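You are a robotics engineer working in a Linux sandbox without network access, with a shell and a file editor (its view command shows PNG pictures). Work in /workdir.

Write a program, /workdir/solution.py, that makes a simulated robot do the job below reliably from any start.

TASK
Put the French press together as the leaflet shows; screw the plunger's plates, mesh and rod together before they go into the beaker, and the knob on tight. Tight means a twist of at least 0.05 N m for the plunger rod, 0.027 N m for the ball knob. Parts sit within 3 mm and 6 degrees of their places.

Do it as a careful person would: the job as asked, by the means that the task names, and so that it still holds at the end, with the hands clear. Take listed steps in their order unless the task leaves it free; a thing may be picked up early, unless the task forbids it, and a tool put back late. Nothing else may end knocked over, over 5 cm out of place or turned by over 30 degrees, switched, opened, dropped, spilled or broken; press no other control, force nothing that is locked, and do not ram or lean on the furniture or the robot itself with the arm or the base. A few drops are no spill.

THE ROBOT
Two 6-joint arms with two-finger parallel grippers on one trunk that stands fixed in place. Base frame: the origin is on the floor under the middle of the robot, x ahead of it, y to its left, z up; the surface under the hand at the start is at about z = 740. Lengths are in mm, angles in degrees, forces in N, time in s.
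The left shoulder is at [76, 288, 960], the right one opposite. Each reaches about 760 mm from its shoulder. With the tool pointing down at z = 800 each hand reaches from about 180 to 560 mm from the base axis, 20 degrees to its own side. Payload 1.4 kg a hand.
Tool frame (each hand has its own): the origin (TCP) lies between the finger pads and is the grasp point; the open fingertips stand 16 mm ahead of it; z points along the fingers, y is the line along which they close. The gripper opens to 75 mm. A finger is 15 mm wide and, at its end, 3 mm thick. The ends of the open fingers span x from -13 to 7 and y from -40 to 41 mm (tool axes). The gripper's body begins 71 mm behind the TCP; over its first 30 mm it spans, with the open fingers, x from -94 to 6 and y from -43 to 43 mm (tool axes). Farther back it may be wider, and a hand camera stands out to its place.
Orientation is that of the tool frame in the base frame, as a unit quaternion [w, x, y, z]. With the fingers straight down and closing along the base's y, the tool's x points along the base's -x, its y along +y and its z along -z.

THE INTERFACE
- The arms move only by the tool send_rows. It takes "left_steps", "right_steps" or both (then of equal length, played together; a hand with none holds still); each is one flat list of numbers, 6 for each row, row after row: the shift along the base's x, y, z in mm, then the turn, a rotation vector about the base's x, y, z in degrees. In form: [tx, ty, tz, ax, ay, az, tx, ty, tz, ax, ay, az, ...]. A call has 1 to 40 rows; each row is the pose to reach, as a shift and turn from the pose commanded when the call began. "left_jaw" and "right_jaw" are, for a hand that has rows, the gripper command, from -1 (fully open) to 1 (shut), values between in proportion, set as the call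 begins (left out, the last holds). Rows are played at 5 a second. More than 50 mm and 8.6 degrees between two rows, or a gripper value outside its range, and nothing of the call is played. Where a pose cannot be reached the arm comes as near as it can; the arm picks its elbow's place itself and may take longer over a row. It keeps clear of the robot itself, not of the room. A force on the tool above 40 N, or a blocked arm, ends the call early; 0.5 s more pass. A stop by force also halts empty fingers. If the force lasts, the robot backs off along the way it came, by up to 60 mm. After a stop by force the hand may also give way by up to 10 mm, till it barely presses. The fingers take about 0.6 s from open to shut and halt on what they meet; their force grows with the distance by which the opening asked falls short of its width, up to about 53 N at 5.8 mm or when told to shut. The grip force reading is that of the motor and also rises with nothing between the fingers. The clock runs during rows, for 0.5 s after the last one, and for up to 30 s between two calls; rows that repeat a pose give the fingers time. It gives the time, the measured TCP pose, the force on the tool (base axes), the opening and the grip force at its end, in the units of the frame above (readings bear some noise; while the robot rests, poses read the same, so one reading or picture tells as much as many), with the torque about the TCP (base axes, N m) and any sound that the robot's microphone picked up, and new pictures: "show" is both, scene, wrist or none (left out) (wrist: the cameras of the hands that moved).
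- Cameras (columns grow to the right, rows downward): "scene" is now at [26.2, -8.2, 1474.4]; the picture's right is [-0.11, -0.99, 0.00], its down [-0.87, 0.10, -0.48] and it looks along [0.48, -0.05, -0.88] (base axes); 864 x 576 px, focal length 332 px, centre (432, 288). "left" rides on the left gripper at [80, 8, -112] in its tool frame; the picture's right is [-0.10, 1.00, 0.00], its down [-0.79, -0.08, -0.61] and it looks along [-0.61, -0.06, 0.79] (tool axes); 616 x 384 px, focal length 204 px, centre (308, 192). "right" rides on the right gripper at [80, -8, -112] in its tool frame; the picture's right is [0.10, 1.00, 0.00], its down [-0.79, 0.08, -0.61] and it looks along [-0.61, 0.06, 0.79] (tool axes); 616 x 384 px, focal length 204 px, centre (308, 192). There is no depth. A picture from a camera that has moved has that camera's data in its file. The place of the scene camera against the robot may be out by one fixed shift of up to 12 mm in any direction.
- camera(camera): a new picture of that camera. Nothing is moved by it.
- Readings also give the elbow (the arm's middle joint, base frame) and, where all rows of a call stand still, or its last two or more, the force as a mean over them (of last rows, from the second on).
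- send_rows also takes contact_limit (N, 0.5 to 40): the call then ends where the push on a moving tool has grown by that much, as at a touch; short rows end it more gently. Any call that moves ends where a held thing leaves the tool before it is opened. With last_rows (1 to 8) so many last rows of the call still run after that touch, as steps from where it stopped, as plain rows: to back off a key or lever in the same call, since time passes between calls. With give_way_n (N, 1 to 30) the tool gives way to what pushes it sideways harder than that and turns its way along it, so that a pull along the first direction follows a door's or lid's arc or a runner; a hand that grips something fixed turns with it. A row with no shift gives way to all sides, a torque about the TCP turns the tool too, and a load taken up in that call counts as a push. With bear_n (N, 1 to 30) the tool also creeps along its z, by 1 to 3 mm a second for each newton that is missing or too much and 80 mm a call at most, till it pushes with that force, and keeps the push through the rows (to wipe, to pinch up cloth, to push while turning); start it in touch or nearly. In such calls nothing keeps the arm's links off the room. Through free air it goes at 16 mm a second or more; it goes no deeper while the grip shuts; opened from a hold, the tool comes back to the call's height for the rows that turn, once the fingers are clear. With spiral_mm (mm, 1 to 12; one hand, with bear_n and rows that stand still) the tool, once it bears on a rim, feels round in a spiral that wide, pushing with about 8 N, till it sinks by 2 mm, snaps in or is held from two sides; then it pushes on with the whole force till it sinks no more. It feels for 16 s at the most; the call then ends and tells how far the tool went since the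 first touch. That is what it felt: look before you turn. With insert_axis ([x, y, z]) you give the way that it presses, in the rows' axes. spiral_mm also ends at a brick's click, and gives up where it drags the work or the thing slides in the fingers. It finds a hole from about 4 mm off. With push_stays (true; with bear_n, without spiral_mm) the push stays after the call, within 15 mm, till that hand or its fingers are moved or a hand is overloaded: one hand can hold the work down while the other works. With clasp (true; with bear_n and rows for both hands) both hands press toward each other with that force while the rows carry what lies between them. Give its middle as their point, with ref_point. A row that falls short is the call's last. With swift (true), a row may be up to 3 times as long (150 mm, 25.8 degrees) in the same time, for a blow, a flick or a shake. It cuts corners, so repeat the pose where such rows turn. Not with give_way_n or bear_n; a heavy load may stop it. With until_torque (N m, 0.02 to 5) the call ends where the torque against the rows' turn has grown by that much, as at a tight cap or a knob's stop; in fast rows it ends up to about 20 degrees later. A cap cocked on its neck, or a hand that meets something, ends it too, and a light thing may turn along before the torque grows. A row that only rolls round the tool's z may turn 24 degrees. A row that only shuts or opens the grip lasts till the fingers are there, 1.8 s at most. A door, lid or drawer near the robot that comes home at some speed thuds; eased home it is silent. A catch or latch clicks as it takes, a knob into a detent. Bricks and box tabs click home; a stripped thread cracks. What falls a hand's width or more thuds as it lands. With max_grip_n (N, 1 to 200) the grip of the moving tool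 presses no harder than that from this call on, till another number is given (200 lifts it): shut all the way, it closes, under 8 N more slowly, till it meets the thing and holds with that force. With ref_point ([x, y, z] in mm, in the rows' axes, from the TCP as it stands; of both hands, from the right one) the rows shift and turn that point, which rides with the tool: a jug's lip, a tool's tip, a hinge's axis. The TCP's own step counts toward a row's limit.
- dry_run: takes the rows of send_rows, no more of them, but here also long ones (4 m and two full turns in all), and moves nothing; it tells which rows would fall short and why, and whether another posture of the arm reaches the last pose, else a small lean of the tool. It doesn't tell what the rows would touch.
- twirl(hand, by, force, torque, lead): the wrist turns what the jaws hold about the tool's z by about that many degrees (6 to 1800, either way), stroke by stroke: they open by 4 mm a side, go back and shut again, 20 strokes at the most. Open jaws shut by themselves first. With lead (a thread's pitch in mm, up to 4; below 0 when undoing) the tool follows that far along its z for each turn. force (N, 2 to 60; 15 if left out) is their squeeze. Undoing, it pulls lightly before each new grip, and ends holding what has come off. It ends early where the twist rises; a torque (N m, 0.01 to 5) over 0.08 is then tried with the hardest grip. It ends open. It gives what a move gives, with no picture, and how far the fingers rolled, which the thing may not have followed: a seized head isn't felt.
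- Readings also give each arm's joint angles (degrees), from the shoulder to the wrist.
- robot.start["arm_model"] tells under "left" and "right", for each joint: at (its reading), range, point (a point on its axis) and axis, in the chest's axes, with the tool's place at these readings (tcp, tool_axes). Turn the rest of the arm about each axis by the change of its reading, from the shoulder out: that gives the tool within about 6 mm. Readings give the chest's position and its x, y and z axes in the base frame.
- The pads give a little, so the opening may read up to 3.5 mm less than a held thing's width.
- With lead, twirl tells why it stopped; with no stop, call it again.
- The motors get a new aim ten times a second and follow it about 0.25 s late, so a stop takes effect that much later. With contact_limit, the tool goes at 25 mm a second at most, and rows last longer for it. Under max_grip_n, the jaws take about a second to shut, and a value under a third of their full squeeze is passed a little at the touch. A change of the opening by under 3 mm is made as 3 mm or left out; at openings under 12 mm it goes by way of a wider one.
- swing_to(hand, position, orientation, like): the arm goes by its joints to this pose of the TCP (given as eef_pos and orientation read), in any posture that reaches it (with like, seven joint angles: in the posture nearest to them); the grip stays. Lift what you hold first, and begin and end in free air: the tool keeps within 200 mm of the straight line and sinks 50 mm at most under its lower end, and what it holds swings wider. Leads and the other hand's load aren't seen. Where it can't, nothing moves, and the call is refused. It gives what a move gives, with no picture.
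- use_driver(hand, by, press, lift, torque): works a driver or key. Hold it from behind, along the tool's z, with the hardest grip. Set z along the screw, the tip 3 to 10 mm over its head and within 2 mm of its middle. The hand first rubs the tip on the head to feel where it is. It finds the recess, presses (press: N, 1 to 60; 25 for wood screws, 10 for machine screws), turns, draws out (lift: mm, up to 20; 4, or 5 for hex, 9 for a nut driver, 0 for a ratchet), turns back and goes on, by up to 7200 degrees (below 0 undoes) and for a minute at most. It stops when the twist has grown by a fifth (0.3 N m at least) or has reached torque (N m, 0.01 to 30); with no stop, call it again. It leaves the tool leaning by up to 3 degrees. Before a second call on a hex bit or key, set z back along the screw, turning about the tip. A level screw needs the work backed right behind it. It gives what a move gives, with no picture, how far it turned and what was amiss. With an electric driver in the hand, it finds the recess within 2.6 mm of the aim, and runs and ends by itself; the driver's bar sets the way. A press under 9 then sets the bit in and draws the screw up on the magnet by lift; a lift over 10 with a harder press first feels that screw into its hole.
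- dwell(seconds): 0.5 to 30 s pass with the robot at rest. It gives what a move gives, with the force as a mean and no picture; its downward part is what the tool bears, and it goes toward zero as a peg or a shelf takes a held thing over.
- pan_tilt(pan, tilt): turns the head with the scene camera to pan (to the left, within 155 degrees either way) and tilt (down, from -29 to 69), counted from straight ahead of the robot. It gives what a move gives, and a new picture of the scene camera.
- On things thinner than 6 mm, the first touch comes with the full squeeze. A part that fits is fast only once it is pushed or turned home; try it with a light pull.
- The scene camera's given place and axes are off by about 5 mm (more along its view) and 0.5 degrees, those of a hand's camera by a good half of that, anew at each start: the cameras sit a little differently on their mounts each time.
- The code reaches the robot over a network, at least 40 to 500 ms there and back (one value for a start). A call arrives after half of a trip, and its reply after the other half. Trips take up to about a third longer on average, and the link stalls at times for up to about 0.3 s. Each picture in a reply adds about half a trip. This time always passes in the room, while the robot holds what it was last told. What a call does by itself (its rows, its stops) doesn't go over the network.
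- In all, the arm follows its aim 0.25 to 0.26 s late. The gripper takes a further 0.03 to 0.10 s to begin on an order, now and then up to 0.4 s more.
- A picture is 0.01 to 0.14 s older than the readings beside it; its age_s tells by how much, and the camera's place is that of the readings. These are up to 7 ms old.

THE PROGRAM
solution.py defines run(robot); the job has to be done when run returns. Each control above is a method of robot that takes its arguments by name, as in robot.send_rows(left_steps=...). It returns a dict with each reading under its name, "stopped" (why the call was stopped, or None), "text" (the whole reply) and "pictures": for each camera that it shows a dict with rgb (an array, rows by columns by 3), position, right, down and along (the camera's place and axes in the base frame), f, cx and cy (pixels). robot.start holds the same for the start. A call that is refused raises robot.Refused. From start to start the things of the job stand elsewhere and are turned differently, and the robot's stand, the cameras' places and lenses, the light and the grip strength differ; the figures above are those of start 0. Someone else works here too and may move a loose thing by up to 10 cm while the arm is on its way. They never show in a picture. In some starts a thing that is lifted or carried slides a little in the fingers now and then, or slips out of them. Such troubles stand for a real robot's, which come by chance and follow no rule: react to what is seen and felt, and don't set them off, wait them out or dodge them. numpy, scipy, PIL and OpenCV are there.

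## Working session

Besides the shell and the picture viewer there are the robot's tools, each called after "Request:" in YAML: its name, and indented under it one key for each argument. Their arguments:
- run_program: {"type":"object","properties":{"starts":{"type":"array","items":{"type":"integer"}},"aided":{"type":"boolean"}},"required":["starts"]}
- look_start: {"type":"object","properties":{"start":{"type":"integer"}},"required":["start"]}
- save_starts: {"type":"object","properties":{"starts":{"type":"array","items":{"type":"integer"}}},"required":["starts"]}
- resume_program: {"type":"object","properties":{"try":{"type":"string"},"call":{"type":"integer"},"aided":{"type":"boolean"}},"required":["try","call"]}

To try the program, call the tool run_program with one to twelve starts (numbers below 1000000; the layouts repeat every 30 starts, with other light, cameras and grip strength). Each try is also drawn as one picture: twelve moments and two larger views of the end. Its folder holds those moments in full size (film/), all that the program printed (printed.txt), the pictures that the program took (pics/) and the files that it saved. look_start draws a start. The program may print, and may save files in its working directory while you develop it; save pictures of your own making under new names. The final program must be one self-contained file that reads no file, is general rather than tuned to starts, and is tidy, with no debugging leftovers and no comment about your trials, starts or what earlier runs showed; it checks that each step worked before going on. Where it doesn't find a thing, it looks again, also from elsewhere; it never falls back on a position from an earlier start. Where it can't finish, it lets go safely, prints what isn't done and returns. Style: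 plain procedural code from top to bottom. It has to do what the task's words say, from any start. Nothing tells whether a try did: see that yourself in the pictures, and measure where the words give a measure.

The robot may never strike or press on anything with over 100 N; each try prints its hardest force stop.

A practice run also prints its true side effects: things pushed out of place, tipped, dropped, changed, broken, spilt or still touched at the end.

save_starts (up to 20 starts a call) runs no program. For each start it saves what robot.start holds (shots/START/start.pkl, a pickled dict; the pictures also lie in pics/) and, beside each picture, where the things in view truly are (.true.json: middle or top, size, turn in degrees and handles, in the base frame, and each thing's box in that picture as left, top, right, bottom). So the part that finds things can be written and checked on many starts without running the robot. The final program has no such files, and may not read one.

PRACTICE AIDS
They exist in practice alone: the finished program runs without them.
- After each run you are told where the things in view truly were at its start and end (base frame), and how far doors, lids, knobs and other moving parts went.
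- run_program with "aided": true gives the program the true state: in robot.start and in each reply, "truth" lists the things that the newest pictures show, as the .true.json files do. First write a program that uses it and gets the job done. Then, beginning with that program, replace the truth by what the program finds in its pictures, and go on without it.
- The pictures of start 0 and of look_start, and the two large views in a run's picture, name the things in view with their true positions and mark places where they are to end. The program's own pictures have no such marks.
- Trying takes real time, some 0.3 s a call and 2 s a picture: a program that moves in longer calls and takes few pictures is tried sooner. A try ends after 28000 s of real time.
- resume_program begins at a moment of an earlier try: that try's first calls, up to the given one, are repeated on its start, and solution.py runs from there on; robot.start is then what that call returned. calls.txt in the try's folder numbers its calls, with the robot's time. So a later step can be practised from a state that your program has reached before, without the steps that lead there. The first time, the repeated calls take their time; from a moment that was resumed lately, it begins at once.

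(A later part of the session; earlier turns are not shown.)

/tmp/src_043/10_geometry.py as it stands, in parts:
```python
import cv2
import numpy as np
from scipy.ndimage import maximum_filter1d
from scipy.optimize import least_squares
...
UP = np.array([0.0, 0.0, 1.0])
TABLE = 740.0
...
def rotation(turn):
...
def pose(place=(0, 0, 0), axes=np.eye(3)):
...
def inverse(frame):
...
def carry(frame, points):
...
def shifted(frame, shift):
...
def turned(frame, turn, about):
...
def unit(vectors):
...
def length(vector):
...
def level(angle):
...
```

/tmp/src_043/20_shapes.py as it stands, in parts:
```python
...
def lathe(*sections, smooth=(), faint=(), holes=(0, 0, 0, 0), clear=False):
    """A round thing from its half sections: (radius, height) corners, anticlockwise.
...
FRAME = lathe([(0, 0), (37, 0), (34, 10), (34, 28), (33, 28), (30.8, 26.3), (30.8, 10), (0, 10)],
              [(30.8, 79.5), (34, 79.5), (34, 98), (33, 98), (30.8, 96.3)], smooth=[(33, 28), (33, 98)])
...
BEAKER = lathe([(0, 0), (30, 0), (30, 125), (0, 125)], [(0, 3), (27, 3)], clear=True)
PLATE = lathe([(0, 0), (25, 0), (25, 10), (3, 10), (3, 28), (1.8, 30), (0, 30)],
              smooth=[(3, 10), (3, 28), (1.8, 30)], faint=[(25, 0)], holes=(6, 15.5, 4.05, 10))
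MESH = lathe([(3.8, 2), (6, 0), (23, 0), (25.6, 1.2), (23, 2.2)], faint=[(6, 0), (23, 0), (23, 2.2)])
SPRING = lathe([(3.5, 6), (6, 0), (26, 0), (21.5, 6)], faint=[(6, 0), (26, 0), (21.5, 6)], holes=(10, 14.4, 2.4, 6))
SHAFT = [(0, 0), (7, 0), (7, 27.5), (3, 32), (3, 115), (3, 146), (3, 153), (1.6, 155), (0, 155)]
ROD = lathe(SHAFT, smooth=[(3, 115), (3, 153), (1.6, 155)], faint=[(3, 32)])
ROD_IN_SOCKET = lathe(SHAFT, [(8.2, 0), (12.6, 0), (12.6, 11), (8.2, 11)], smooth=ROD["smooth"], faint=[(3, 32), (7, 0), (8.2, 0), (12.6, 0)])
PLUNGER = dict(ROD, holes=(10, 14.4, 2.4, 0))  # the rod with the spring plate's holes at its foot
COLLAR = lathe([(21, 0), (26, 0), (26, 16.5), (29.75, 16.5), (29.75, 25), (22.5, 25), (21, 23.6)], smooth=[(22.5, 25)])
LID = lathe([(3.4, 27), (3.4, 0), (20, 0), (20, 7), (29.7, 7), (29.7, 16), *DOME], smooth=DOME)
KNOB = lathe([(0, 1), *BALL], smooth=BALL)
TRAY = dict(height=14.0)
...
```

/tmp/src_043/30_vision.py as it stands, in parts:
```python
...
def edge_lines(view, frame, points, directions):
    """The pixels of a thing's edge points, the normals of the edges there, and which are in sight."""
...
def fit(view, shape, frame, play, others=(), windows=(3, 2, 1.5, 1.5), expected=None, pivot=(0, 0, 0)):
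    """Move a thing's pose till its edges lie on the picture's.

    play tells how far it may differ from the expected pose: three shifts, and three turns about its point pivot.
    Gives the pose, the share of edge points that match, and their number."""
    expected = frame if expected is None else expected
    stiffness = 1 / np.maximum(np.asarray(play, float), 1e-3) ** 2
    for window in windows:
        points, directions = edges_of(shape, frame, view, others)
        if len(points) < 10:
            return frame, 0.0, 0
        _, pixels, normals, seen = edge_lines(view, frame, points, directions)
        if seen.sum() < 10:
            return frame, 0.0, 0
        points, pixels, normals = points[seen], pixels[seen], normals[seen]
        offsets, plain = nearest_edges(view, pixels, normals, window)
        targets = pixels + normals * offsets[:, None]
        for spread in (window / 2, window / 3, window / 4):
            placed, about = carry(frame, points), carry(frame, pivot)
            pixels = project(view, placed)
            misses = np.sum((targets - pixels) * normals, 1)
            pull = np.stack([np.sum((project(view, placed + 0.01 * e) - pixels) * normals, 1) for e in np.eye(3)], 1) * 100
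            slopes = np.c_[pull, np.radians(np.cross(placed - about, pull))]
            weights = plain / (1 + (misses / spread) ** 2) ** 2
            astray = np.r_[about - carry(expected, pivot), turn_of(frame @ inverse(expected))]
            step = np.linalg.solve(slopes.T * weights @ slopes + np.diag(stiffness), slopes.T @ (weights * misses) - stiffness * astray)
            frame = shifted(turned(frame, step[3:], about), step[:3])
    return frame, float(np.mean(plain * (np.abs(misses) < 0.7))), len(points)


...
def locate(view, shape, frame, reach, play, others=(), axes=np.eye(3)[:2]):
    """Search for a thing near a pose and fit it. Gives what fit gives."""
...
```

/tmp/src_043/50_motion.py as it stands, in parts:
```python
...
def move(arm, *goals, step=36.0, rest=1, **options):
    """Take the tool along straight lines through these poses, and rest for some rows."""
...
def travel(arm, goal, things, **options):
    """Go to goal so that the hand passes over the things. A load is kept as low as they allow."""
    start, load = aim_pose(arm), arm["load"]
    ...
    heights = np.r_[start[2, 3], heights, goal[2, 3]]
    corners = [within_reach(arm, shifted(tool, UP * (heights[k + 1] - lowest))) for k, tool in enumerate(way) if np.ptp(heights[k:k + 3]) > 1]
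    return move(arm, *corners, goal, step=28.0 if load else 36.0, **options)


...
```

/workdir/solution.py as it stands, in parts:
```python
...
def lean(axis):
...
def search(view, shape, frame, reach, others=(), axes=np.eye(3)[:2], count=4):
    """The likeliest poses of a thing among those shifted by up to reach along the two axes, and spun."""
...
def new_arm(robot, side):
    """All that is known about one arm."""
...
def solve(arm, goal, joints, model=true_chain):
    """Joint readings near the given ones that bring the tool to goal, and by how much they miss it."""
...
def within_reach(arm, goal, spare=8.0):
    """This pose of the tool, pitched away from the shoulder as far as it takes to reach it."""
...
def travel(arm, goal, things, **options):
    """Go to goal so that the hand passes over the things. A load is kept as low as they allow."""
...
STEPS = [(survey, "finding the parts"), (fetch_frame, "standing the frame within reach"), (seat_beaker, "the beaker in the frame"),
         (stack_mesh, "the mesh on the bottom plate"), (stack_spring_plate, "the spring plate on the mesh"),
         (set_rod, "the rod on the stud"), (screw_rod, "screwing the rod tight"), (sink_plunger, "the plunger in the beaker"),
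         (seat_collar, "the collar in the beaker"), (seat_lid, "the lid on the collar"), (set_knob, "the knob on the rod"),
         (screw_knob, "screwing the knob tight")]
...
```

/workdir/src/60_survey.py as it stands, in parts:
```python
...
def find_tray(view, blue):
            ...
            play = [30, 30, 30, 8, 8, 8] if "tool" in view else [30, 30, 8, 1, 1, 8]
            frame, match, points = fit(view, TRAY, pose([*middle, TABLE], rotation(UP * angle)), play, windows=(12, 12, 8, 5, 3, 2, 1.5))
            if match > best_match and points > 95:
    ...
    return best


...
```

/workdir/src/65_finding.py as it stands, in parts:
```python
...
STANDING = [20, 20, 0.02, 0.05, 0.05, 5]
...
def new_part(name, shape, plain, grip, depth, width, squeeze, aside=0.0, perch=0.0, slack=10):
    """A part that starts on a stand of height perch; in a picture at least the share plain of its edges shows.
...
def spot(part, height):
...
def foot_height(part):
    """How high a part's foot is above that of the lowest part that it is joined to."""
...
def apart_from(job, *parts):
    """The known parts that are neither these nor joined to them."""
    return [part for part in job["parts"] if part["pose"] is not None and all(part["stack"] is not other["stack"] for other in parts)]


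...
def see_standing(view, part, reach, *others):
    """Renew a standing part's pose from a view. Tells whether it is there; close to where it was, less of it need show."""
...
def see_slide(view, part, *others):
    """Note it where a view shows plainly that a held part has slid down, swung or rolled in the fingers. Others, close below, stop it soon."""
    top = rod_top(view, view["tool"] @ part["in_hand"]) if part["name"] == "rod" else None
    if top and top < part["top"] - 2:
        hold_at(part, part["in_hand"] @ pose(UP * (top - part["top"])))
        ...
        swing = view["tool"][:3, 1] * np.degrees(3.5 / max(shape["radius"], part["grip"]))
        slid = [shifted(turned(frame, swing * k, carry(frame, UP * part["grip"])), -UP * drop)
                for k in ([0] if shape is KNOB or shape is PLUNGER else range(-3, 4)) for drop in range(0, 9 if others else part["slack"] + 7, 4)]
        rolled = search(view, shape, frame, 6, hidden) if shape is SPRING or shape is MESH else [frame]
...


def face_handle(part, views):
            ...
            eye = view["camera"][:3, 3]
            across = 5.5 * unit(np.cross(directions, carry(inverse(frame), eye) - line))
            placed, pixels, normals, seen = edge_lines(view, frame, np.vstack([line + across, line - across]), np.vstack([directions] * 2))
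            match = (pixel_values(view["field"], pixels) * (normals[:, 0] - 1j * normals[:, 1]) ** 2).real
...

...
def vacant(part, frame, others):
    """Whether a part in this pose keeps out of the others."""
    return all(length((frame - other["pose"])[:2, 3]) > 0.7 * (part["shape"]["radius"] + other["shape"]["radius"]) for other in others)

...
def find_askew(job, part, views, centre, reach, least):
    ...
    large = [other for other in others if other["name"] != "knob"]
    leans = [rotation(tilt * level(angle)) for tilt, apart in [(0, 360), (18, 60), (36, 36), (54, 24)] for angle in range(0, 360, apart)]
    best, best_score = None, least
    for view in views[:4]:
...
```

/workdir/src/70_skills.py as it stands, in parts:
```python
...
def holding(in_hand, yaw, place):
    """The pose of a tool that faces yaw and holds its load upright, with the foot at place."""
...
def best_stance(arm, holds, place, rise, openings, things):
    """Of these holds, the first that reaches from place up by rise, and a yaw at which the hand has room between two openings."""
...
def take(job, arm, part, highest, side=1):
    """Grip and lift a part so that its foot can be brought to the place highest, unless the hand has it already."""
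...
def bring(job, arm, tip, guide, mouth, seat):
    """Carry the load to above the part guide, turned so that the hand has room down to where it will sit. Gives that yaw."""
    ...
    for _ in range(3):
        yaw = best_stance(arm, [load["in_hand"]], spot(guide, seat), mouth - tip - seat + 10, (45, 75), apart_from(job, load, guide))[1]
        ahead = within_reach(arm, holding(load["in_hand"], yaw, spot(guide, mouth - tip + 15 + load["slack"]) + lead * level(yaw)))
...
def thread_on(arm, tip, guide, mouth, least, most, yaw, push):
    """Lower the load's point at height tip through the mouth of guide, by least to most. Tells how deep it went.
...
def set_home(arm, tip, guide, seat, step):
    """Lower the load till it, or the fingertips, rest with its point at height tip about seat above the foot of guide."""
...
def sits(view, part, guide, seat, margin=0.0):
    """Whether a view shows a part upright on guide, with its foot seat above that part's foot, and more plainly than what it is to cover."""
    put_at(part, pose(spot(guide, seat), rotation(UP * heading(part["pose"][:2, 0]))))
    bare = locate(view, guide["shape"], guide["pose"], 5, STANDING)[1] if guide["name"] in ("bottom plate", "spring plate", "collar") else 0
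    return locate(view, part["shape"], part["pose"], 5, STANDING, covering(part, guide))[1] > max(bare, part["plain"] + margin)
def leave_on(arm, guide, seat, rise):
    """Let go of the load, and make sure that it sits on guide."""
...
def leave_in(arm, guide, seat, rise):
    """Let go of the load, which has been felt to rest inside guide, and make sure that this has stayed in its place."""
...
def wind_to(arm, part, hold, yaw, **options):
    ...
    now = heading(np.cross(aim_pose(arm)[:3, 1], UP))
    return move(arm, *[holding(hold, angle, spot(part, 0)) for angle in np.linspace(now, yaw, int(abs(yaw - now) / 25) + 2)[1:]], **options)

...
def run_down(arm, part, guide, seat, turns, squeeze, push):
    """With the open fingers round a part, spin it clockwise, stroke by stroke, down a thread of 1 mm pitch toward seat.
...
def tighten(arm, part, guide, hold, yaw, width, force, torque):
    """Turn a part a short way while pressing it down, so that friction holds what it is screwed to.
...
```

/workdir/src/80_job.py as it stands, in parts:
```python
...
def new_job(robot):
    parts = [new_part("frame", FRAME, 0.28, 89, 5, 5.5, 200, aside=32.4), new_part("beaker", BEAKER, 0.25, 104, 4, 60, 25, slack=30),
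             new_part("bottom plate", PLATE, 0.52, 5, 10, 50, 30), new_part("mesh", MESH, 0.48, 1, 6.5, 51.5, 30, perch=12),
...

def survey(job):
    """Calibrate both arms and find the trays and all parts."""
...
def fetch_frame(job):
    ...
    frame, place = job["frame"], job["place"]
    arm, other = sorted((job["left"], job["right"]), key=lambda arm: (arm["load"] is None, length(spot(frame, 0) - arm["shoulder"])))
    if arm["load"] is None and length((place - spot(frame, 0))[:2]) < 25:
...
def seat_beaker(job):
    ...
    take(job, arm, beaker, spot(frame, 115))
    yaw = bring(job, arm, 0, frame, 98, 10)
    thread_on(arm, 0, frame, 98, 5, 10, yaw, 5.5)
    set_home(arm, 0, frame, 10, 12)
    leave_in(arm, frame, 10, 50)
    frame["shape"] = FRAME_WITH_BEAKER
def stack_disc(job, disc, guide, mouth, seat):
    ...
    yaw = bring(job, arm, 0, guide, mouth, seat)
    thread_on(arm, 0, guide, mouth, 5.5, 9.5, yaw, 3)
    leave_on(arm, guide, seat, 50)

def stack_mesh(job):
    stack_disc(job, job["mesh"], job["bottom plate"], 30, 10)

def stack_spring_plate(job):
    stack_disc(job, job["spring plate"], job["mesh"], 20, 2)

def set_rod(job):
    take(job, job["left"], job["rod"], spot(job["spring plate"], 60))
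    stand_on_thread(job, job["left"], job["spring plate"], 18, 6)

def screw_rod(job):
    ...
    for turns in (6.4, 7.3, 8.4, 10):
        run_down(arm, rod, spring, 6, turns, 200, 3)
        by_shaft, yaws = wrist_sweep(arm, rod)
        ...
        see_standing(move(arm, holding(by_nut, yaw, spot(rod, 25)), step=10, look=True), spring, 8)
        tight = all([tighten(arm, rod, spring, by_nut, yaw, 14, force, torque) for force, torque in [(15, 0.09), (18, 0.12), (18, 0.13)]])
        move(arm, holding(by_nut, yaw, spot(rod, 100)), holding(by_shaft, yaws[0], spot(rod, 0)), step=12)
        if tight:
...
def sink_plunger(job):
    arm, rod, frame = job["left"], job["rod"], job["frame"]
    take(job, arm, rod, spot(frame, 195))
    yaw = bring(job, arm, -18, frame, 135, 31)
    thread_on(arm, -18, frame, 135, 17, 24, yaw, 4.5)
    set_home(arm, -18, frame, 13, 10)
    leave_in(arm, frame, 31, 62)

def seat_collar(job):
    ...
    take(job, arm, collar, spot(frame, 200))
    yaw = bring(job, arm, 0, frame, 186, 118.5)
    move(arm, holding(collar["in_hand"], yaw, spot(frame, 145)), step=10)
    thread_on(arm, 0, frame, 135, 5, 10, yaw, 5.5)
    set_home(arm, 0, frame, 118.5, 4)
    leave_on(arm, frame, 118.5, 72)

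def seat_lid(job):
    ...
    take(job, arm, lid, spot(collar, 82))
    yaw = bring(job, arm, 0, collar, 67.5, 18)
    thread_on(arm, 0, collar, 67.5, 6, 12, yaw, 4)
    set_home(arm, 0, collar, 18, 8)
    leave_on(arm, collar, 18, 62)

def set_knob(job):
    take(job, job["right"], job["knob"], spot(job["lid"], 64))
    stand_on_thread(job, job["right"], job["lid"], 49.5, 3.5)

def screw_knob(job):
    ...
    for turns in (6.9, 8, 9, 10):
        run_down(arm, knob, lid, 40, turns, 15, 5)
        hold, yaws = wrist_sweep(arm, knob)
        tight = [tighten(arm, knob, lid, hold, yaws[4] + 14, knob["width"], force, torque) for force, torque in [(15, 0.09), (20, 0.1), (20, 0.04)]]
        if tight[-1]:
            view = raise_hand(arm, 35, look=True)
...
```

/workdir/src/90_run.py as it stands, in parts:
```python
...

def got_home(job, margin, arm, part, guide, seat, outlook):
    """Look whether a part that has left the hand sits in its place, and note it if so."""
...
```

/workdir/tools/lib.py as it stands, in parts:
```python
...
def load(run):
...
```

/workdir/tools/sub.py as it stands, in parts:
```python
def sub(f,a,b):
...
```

```bash
cd /workdir; cp solution.py /tmp/before_tidy.py; cat > /tmp/ed.py <<'EOF'
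exec(open('tools/sub.py').read())
f='src/10_geometry.py'
sub(f,'''import cv2
import numpy as np
''','''"""Puts the French press together.

The arms are first calibrated on the two trays and the table. The parts are found by fitting their edges to the hand
cameras' pictures, brought together under those cameras and lowered by feel. The steps are listed in STEPS, at the end.
"""
import cv2
import numpy as np
''')
f='src/20_shapes.py'
sub(f,'''ROD_IN_SOCKET = lathe(SHAFT, [(8.2, 0), (12.6, 0), (12.6, 11), (8.2, 11)], smooth=ROD["smooth"], faint=[(3, 32), (7, 0), (8.2, 0), (12.6, 0)])''',
'''ROD_IN_SOCKET = lathe(SHAFT, [(8.2, 0), (12.6, 0), (12.6, 11), (8.2, 11)],
                      smooth=ROD["smooth"], faint=[(3, 32), (7, 0), (8.2, 0), (12.6, 0)])''')
f='src/30_vision.py'
sub(f,'''            step = np.linalg.solve(slopes.T * weights @ slopes + np.diag(stiffness), slopes.T @ (weights * misses) - stiffness * astray)''',
'''            step = np.linalg.solve(slopes.T * weights @ slopes + np.diag(stiffness),
                                   slopes.T @ (weights * misses) - stiffness * astray)''')
f='src/50_motion.py'
sub(f,'''(heights[k + 1] - lowest))) for k, tool in enumerate(way) if np.ptp(heights[k:k + 3]) > 1]''',
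'''(heights[k + 1] - lowest)))
               for k, tool in enumerate(way) if np.ptp(heights[k:k + 3]) > 1]''')
f='src/60_survey.py'
sub(f,'''            frame, match, points = fit(view, TRAY, pose([*middle, TABLE], rotation(UP * angle)), play, windows=(12, 12, 8, 5, 3, 2, 1.5))''',
'''            guess = pose([*middle, TABLE], rotation(UP * angle))
            frame, match, points = fit(view, TRAY, guess, play, windows=(12, 12, 8, 5, 3, 2, 1.5))''')
f='src/65_finding.py'
sub(f,'''    return [part for part in job["parts"] if part["pose"] is not None and all(part["stack"] is not other["stack"] for other in parts)]''',
'''    known = [part for part in job["parts"] if part["pose"] is not None]
    return [part for part in known if all(part["stack"] is not other["stack"] for other in parts)]''')
sub(f,'''    """Note it where a view shows plainly that a held part has slid down, swung or rolled in the fingers. Others, close below, stop it soon."""''',
'''    """Note it where a view shows plainly that a held part has slid down, swung or rolled in the fingers.

    Others are parts close below it, which would have stopped it soon."""''')
sub(f,'''        slid = [shifted(turned(frame, swing * k, carry(frame, UP * part["grip"])), -UP * drop)
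                for k in ([0] if shape is KNOB or shape is PLUNGER else range(-3, 4)) for drop in range(0, 9 if others else part["slack"] + 7, 4)]''',
'''        swings = [0] if shape is KNOB or shape is PLUNGER else range(-3, 4)
        slid = [shifted(turned(frame, swing * k, carry(frame, UP * part["grip"])), -UP * drop)
                for k in swings for drop in range(0, 9 if others else part["slack"] + 7, 4)]''')
sub(f,'''            across = 5.5 * unit(np.cross(directions, carry(inverse(frame), eye) - line))
            placed, pixels, normals, seen = edge_lines(view, frame, np.vstack([line + across, line - across]), np.vstack([directions] * 2))''',
'''            aside = 5.5 * unit(np.cross(directions, carry(inverse(frame), eye) - line))
            outline = np.vstack([line + aside, line - aside])
            placed, pixels, normals, seen = edge_lines(view, frame, outline, np.vstack([directions] * 2))''')
sub(f,'''    return all(length((frame - other["pose"])[:2, 3]) > 0.7 * (part["shape"]["radius"] + other["shape"]["radius"]) for other in others)''',
'''    radius = part["shape"]["radius"]
    return all(length((frame - other["pose"])[:2, 3]) > 0.7 * (radius + other["shape"]["radius"]) for other in others)''')
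sub(f,'''    leans = [rotation(tilt * level(angle)) for tilt, apart in [(0, 360), (18, 60), (36, 36), (54, 24)] for angle in range(0, 360, apart)]''',
'''    leans = [rotation(tilt * level(angle))
             for tilt, apart in [(0, 360), (18, 60), (36, 36), (54, 24)] for angle in range(0, 360, apart)]''')
f='src/70_skills.py'
sub(f,'''        yaw = best_stance(arm, [load["in_hand"]], spot(guide, seat), mouth - tip - seat + 10, (45, 75), apart_from(job, load, guide))[1]''',
'''        others = apart_from(job, load, guide)
        yaw = best_stance(arm, [load["in_hand"]], spot(guide, seat), mouth - tip - seat + 10, (45, 75), others)[1]''')
sub(f,'''    """Whether a view shows a part upright on guide, with its foot seat above that part's foot, and more plainly than what it is to cover."""''',
'''    """Whether a view shows a part upright on guide, seat above its foot, and more plainly than what it is to cover."""''')
sub(f,'''    bare = locate(view, guide["shape"], guide["pose"], 5, STANDING)[1] if guide["name"] in ("bottom plate", "spring plate", "collar") else 0''',
'''    covered = guide["name"] in ("bottom plate", "spring plate", "collar")
    bare = locate(view, guide["shape"], guide["pose"], 5, STANDING)[1] if covered else 0''')
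sub(f,'''    return move(arm, *[holding(hold, angle, spot(part, 0)) for angle in np.linspace(now, yaw, int(abs(yaw - now) / 25) + 2)[1:]], **options)''',
'''    yaws = np.linspace(now, yaw, int(abs(yaw - now) / 25) + 2)[1:]
    return move(arm, *[holding(hold, angle, spot(part, 0)) for angle in yaws], **options)''')
f='src/80_job.py'
s=open(f).read(); a=s.index('    parts = [new_part("frame"'); b=s.index('def survey')
s=s[:a]+'''    parts = [new_part("frame", FRAME, plain=0.28, grip=89, depth=5, width=5.5, squeeze=200, aside=32.4),
             new_part("beaker", BEAKER, plain=0.25, grip=104, depth=4, width=60, squeeze=25, slack=30),
             new_part("bottom plate", PLATE, plain=0.52, grip=5, depth=10, width=50, squeeze=30),
             new_part("mesh", MESH, plain=0.48, grip=1, depth=6.5, width=51.5, squeeze=30, perch=12),
             new_part("spring plate", SPRING, plain=0.46, grip=3, depth=6, width=52, squeeze=30, perch=12),
             new_part("rod", ROD_IN_SOCKET, plain=0.39, grip=125, depth=0, width=6, squeeze=200, slack=30),
             new_part("collar", COLLAR, plain=0.28, grip=21, depth=10.5, width=59.5, squeeze=25),
             new_part("lid", LID, plain=0.44, grip=12, depth=7.5, width=59.5, squeeze=200),
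             new_part("knob", KNOB, plain=0.38, grip=12.3, depth=6, width=27.3, squeeze=200)]
    job = dict(parts=parts, robot=robot, left=new_arm(robot, "left"), right=new_arm(robot, "right"))
    return dict(job, **{part["name"]: part for part in parts})


'''+s[b:]
open(f,'w').write(s)
sub(f,'''    arm, other = sorted((job["left"], job["right"]), key=lambda arm: (arm["load"] is None, length(spot(frame, 0) - arm["shoulder"])))''',
'''    arms = job["left"], job["right"]
    arm, other = sorted(arms, key=lambda arm: (arm["load"] is None, length(spot(frame, 0) - arm["shoulder"])))''')
sub(f,'''        tight = all([tighten(arm, rod, spring, by_nut, yaw, 14, force, torque) for force, torque in [(15, 0.09), (18, 0.12), (18, 0.13)]])''',
'''        tight = all([tighten(arm, rod, spring, by_nut, yaw, 14, force, torque)
                     for force, torque in [(15, 0.09), (18, 0.12), (18, 0.13)]])''')
sub(f,'''        tight = [tighten(arm, knob, lid, hold, yaws[4] + 14, knob["width"], force, torque) for force, torque in [(15, 0.09), (20, 0.1), (20, 0.04)]]''',
'''        tight = [tighten(arm, knob, lid, hold, yaws[4] + 14, knob["width"], force, torque)
                 for force, torque in [(15, 0.09), (20, 0.1), (20, 0.04)]]''')
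# named arguments for the heights in the steps
for a,b in [
('bring(job, arm, 0, frame, 98, 10)','bring(job, arm, 0, frame, mouth=98, seat=10)'),
('thread_on(arm, 0, frame, 98, 5, 10, yaw, 5.5)','thread_on(arm, 0, frame, mouth=98, least=5, most=10, yaw=yaw, push=5.5)'),
('set_home(arm, 0, frame, 10, 12)','set_home(arm, 0, frame, seat=10, step=12)'),
('leave_in(arm, frame, 10, 50)','leave_in(arm, frame, seat=10, rise=50)'),
('thread_on(arm, 0, guide, mouth, 5.5, 9.5, yaw, 3)','thread_on(arm, 0, guide, mouth, least=5.5, most=9.5, yaw=yaw, push=3)'),
('leave_on(arm, guide, seat, 50)','leave_on(arm, guide, seat, rise=50)'),
('job["bottom plate"], 30, 10)','job["bottom plate"], mouth=30, seat=10)'),
('job["mesh"], 20, 2)','job["mesh"], mouth=20, seat=2)'),
('job["spring plate"], 18, 6)','job["spring plate"], mouth=18, play=6)'),
('run_down(arm, rod, spring, 6, turns, 200, 3)','run_down(arm, rod, spring, seat=6, turns=turns, squeeze=200, push=3)'),
('bring(job, arm, -18, frame, 135, 31)','bring(job, arm, tip, frame, mouth=135, seat=31)'),
('thread_on(arm, -18, frame, 135, 17, 24, yaw, 4.5)','thread_on(arm, tip, frame, mouth=135, least=17, most=24, yaw=yaw, push=4.5)'),
('set_home(arm, -18, frame, 13, 10)','set_home(arm, tip, frame, seat=13, step=10)'),
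('leave_in(arm, frame, 31, 62)','leave_in(arm, frame, seat=31, rise=62)'),
('''    take(job, arm, rod, spot(frame, 195))''','''    tip = -foot_height(rod)
    take(job, arm, rod, spot(frame, 195))'''),
('bring(job, arm, 0, frame, 186, 118.5)','bring(job, arm, 0, frame, mouth=186, seat=118.5)  # over the rod first'),
('thread_on(arm, 0, frame, 135, 5, 10, yaw, 5.5)','thread_on(arm, 0, frame, mouth=135, least=5, most=10, yaw=yaw, push=5.5)'),
('set_home(arm, 0, frame, 118.5, 4)','set_home(arm, 0, frame, seat=118.5, step=4)'),
('leave_on(arm, frame, 118.5, 72)','leave_on(arm, frame, seat=118.5, rise=72)'),
('bring(job, arm, 0, collar, 67.5, 18)','bring(job, arm, 0, collar, mouth=67.5, seat=18)'),
('thread_on(arm, 0, collar, 67.5, 6, 12, yaw, 4)','thread_on(arm, 0, collar, mouth=67.5, least=6, most=12, yaw=yaw, push=4)'),
('set_home(arm, 0, collar, 18, 8)','set_home(arm, 0, collar, seat=18, step=8)'),
('leave_on(arm, collar, 18, 62)','leave_on(arm, collar, seat=18, rise=62)'),
('job["lid"], 49.5, 3.5)','job["lid"], mouth=49.5, play=3.5)'),
('run_down(arm, knob, lid, 40, turns, 15, 5)','run_down(arm, knob, lid, seat=40, turns=turns, squeeze=15, push=5)'),
]: sub(f,a,b)
sub(f,'''    tip = -foot_height(rod)
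''','''    tip = -18  # the plates hang so far below the rod's foot
''')
EOF
python3 /tmp/ed.py; python3 - <<'EOF'
import re,glob
# uniform blank lines between the source parts
for f in sorted(glob.glob('/workdir/src/*.py')):
    s=open(f).read().strip('\n')+'\n'
    open(f,'w').write(s if '10_' in f else '\n\n'+s)
EOF
python3 tools/build.py; awk 'length>128{printf "%s:%d:%d: %s\n",FILENAME,FNR,length,$0}' src/*.py; grep -c "" solution.py; python3 - <<'EOF'
import re
s=open('/workdir/solution.py').read()
print([s[:m.start()].count('\n') for m in re.finditer(r'\n\n\n\n',s)])
EOF
grep -n "across" src/*.py
```

```text
src/60_survey.py:100:132:     costs = np.abs(np.linalg.norm((places - arm["shoulder"])[:, :2], axis=1) - radius) + 0.6 * np.linalg.norm(places - near, axis=1)
src/65_finding.py:196:130:     """Search several views for a part that has fallen onto something and may lean. Tells whether it matches better than least."""
src/65_finding.py:203:130:         starts = [start for axes in leans for start in search(view, shape, pose([*centre[:2], TABLE + 18], axes), reach, count=3)]
src/65_finding.py:222:130:     up, down = (np.mean([locate(view, shape, frame, 8, STANDING, others)[1] for view in views]) for frame in (part["pose"], over))
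src/70_skills.py:20:130:     """Of these holds, the first that reaches from place up by rise, and a yaw at which the hand has room between two openings."""
src/70_skills.py:127:131:         ahead = within_reach(arm, holding(load["in_hand"], yaw, spot(guide, mouth - tip + 15 + load["slack"]) + lead * level(yaw)))
src/80_job.py:30:131:     for side, names in [("left", ["bottom plate", "spring plate", "rod", "mesh"]), ("right", ["lid", "collar", "knob", "beaker"])]:
src/90_run.py:3:131: STEPS = [(survey, "finding the parts"), (fetch_frame, "standing the frame within reach"), (seat_beaker, "the beaker in the frame"),
src/90_run.py:18:131:     """After a mishap: take the hands back out of the work, and look for what has left them. Tells whether that is in its place."""
1616
[]
src/30_vision.py:46:        across = carry(inverse(view["tool"]), points)[..., 1]
src/30_vision.py:49:            behind = np.maximum(side * across, side * eye) > view["opening"] / 2 - 1
src/40_arm.py:100:    across, along = view["camera"][:3, :2].T, view["camera"][:3, 2]
src/40_arm.py:102:    fits = [locate(view, shape, pose(along * depth), 8, play, axes=across) for depth in (-8, -4, 0, 4, 8)]
src/65_finding.py:97:    across = carry(in_hand, UP * part["grip"])[1]
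src/65_finding.py:98:    hold_at(part, shifted(in_hand, [0, np.sign(across) * part["aside"] - across, 0]))
src/70_skills.py:69:def across(arm, part):
src/70_skills.py:78:    if room(hand_posts(arm, across(arm, part), 75), apart_from(job, part)) < -4:
src/70_skills.py:80:    view = travel(arm, within_reach(arm, shifted(across(arm, part), UP * 45)), apart_from(job), opening=75, rest=2, look=True)
src/70_skills.py:82:        shift_hand(arm, across(arm, part)[:3, 3] - tool_pose(arm)[:3, 3], step=8)
src/70_skills.py:83:        steer(arm, np.zeros(3), across(arm, part)[:3, 3], 1.5)
```

```bash
cd /workdir; sed -i 's/across(arm, part)/level_grip(arm, part)/g' src/70_skills.py; cat > /tmp/ed.py <<'EOF'
exec(open('tools/sub.py').read())
sub('src/60_survey.py','''    costs = np.abs(np.linalg.norm((places - arm["shoulder"])[:, :2], axis=1) - radius) + 0.6 * np.linalg.norm(places - near, axis=1)''',
'''    radii = np.linalg.norm((places - arm["shoulder"])[:, :2], axis=1)
    costs = np.abs(radii - radius) + 0.6 * np.linalg.norm(places - near, axis=1)''')
f='src/65_finding.py'
sub(f,'''has fallen onto something and may lean. Tells whether it matches better than least."""''','''may lean on something. Tells whether it matches better than least."""''')
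sub(f,'''        starts = [start for axes in leans for start in search(view, shape, pose([*centre[:2], TABLE + 18], axes), reach, count=3)]''',
'''        starts = [start for axes in leans
                  for start in search(view, shape, pose([*centre[:2], TABLE + 18], axes), reach, count=3)]''')
sub(f,'''for view in views]) for frame in (part["pose"], over))''','''for view in views])
                for frame in (part["pose"], over))''')
f='src/70_skills.py'
sub(f,'''"""Of these holds, the first that reaches from place up by rise, and a yaw at which the hand has room between two openings."""''',
'''"""The first of these holds that reaches from place up by rise, and a yaw at which the hand has room at both openings."""''')
sub(f,'''        ahead = within_reach(arm, holding(load["in_hand"], yaw, spot(guide, mouth - tip + 15 + load["slack"]) + lead * level(yaw)))''',
'''        beyond = spot(guide, mouth - tip + 15 + load["slack"]) + lead * level(yaw)
        ahead = within_reach(arm, holding(load["in_hand"], yaw, beyond))''')
sub(f,'''    view = travel(arm, within_reach(arm, shifted(level_grip(arm, part), UP * 45)), apart_from(job), opening=75, rest=2, look=True)
    if see_standing(view, part, 12):''','''    above = within_reach(arm, shifted(level_grip(arm, part), UP * 45))
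    if see_standing(travel(arm, above, apart_from(job), opening=75, rest=2, look=True), part, 12):''')
sub('src/80_job.py','''"rod", "mesh"]), ("right",''','''"rod", "mesh"]),
                        ("right",''')
f='src/90_run.py'
s=open(f).read(); a=s.index('STEPS = ['); b=s.index('def got_home')
s=s[:a]+'''STEPS = [(survey, "finding the parts"),
         (fetch_frame, "standing the frame within reach"),
         (seat_beaker, "the beaker in the frame"),
         (stack_mesh, "the mesh on the bottom plate"),
         (stack_spring_plate, "the spring plate on the mesh"),
         (set_rod, "the rod on the stud"),
         (screw_rod, "screwing the rod tight"),
         (sink_plunger, "the plunger in the beaker"),
         (seat_collar, "the collar in the beaker"),
         (seat_lid, "the lid on the collar"),
         (set_knob, "the knob on the rod"),
         (screw_knob, "screwing the knob tight")]


'''+s[b:]
open(f,'w').write(s)
sub(f,'''"""After a mishap: take the hands back out of the work, and look for what has left them. Tells whether that is in its place."""''',
'''"""Take the hands back out of the work, and look for what has left them. Tells whether that is in its place."""''')
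EOF
python3 /tmp/ed.py; python3 tools/build.py; awk 'length>128' solution.py; python3 tools/names.py | grep -v unused; python3 -m pyflakes solution.py 2>&1 | head; cp -r src /tmp/src_044; cp solution.py /tmp/solution_044.py
```

```text
python3.13: No module named pyflakes
```

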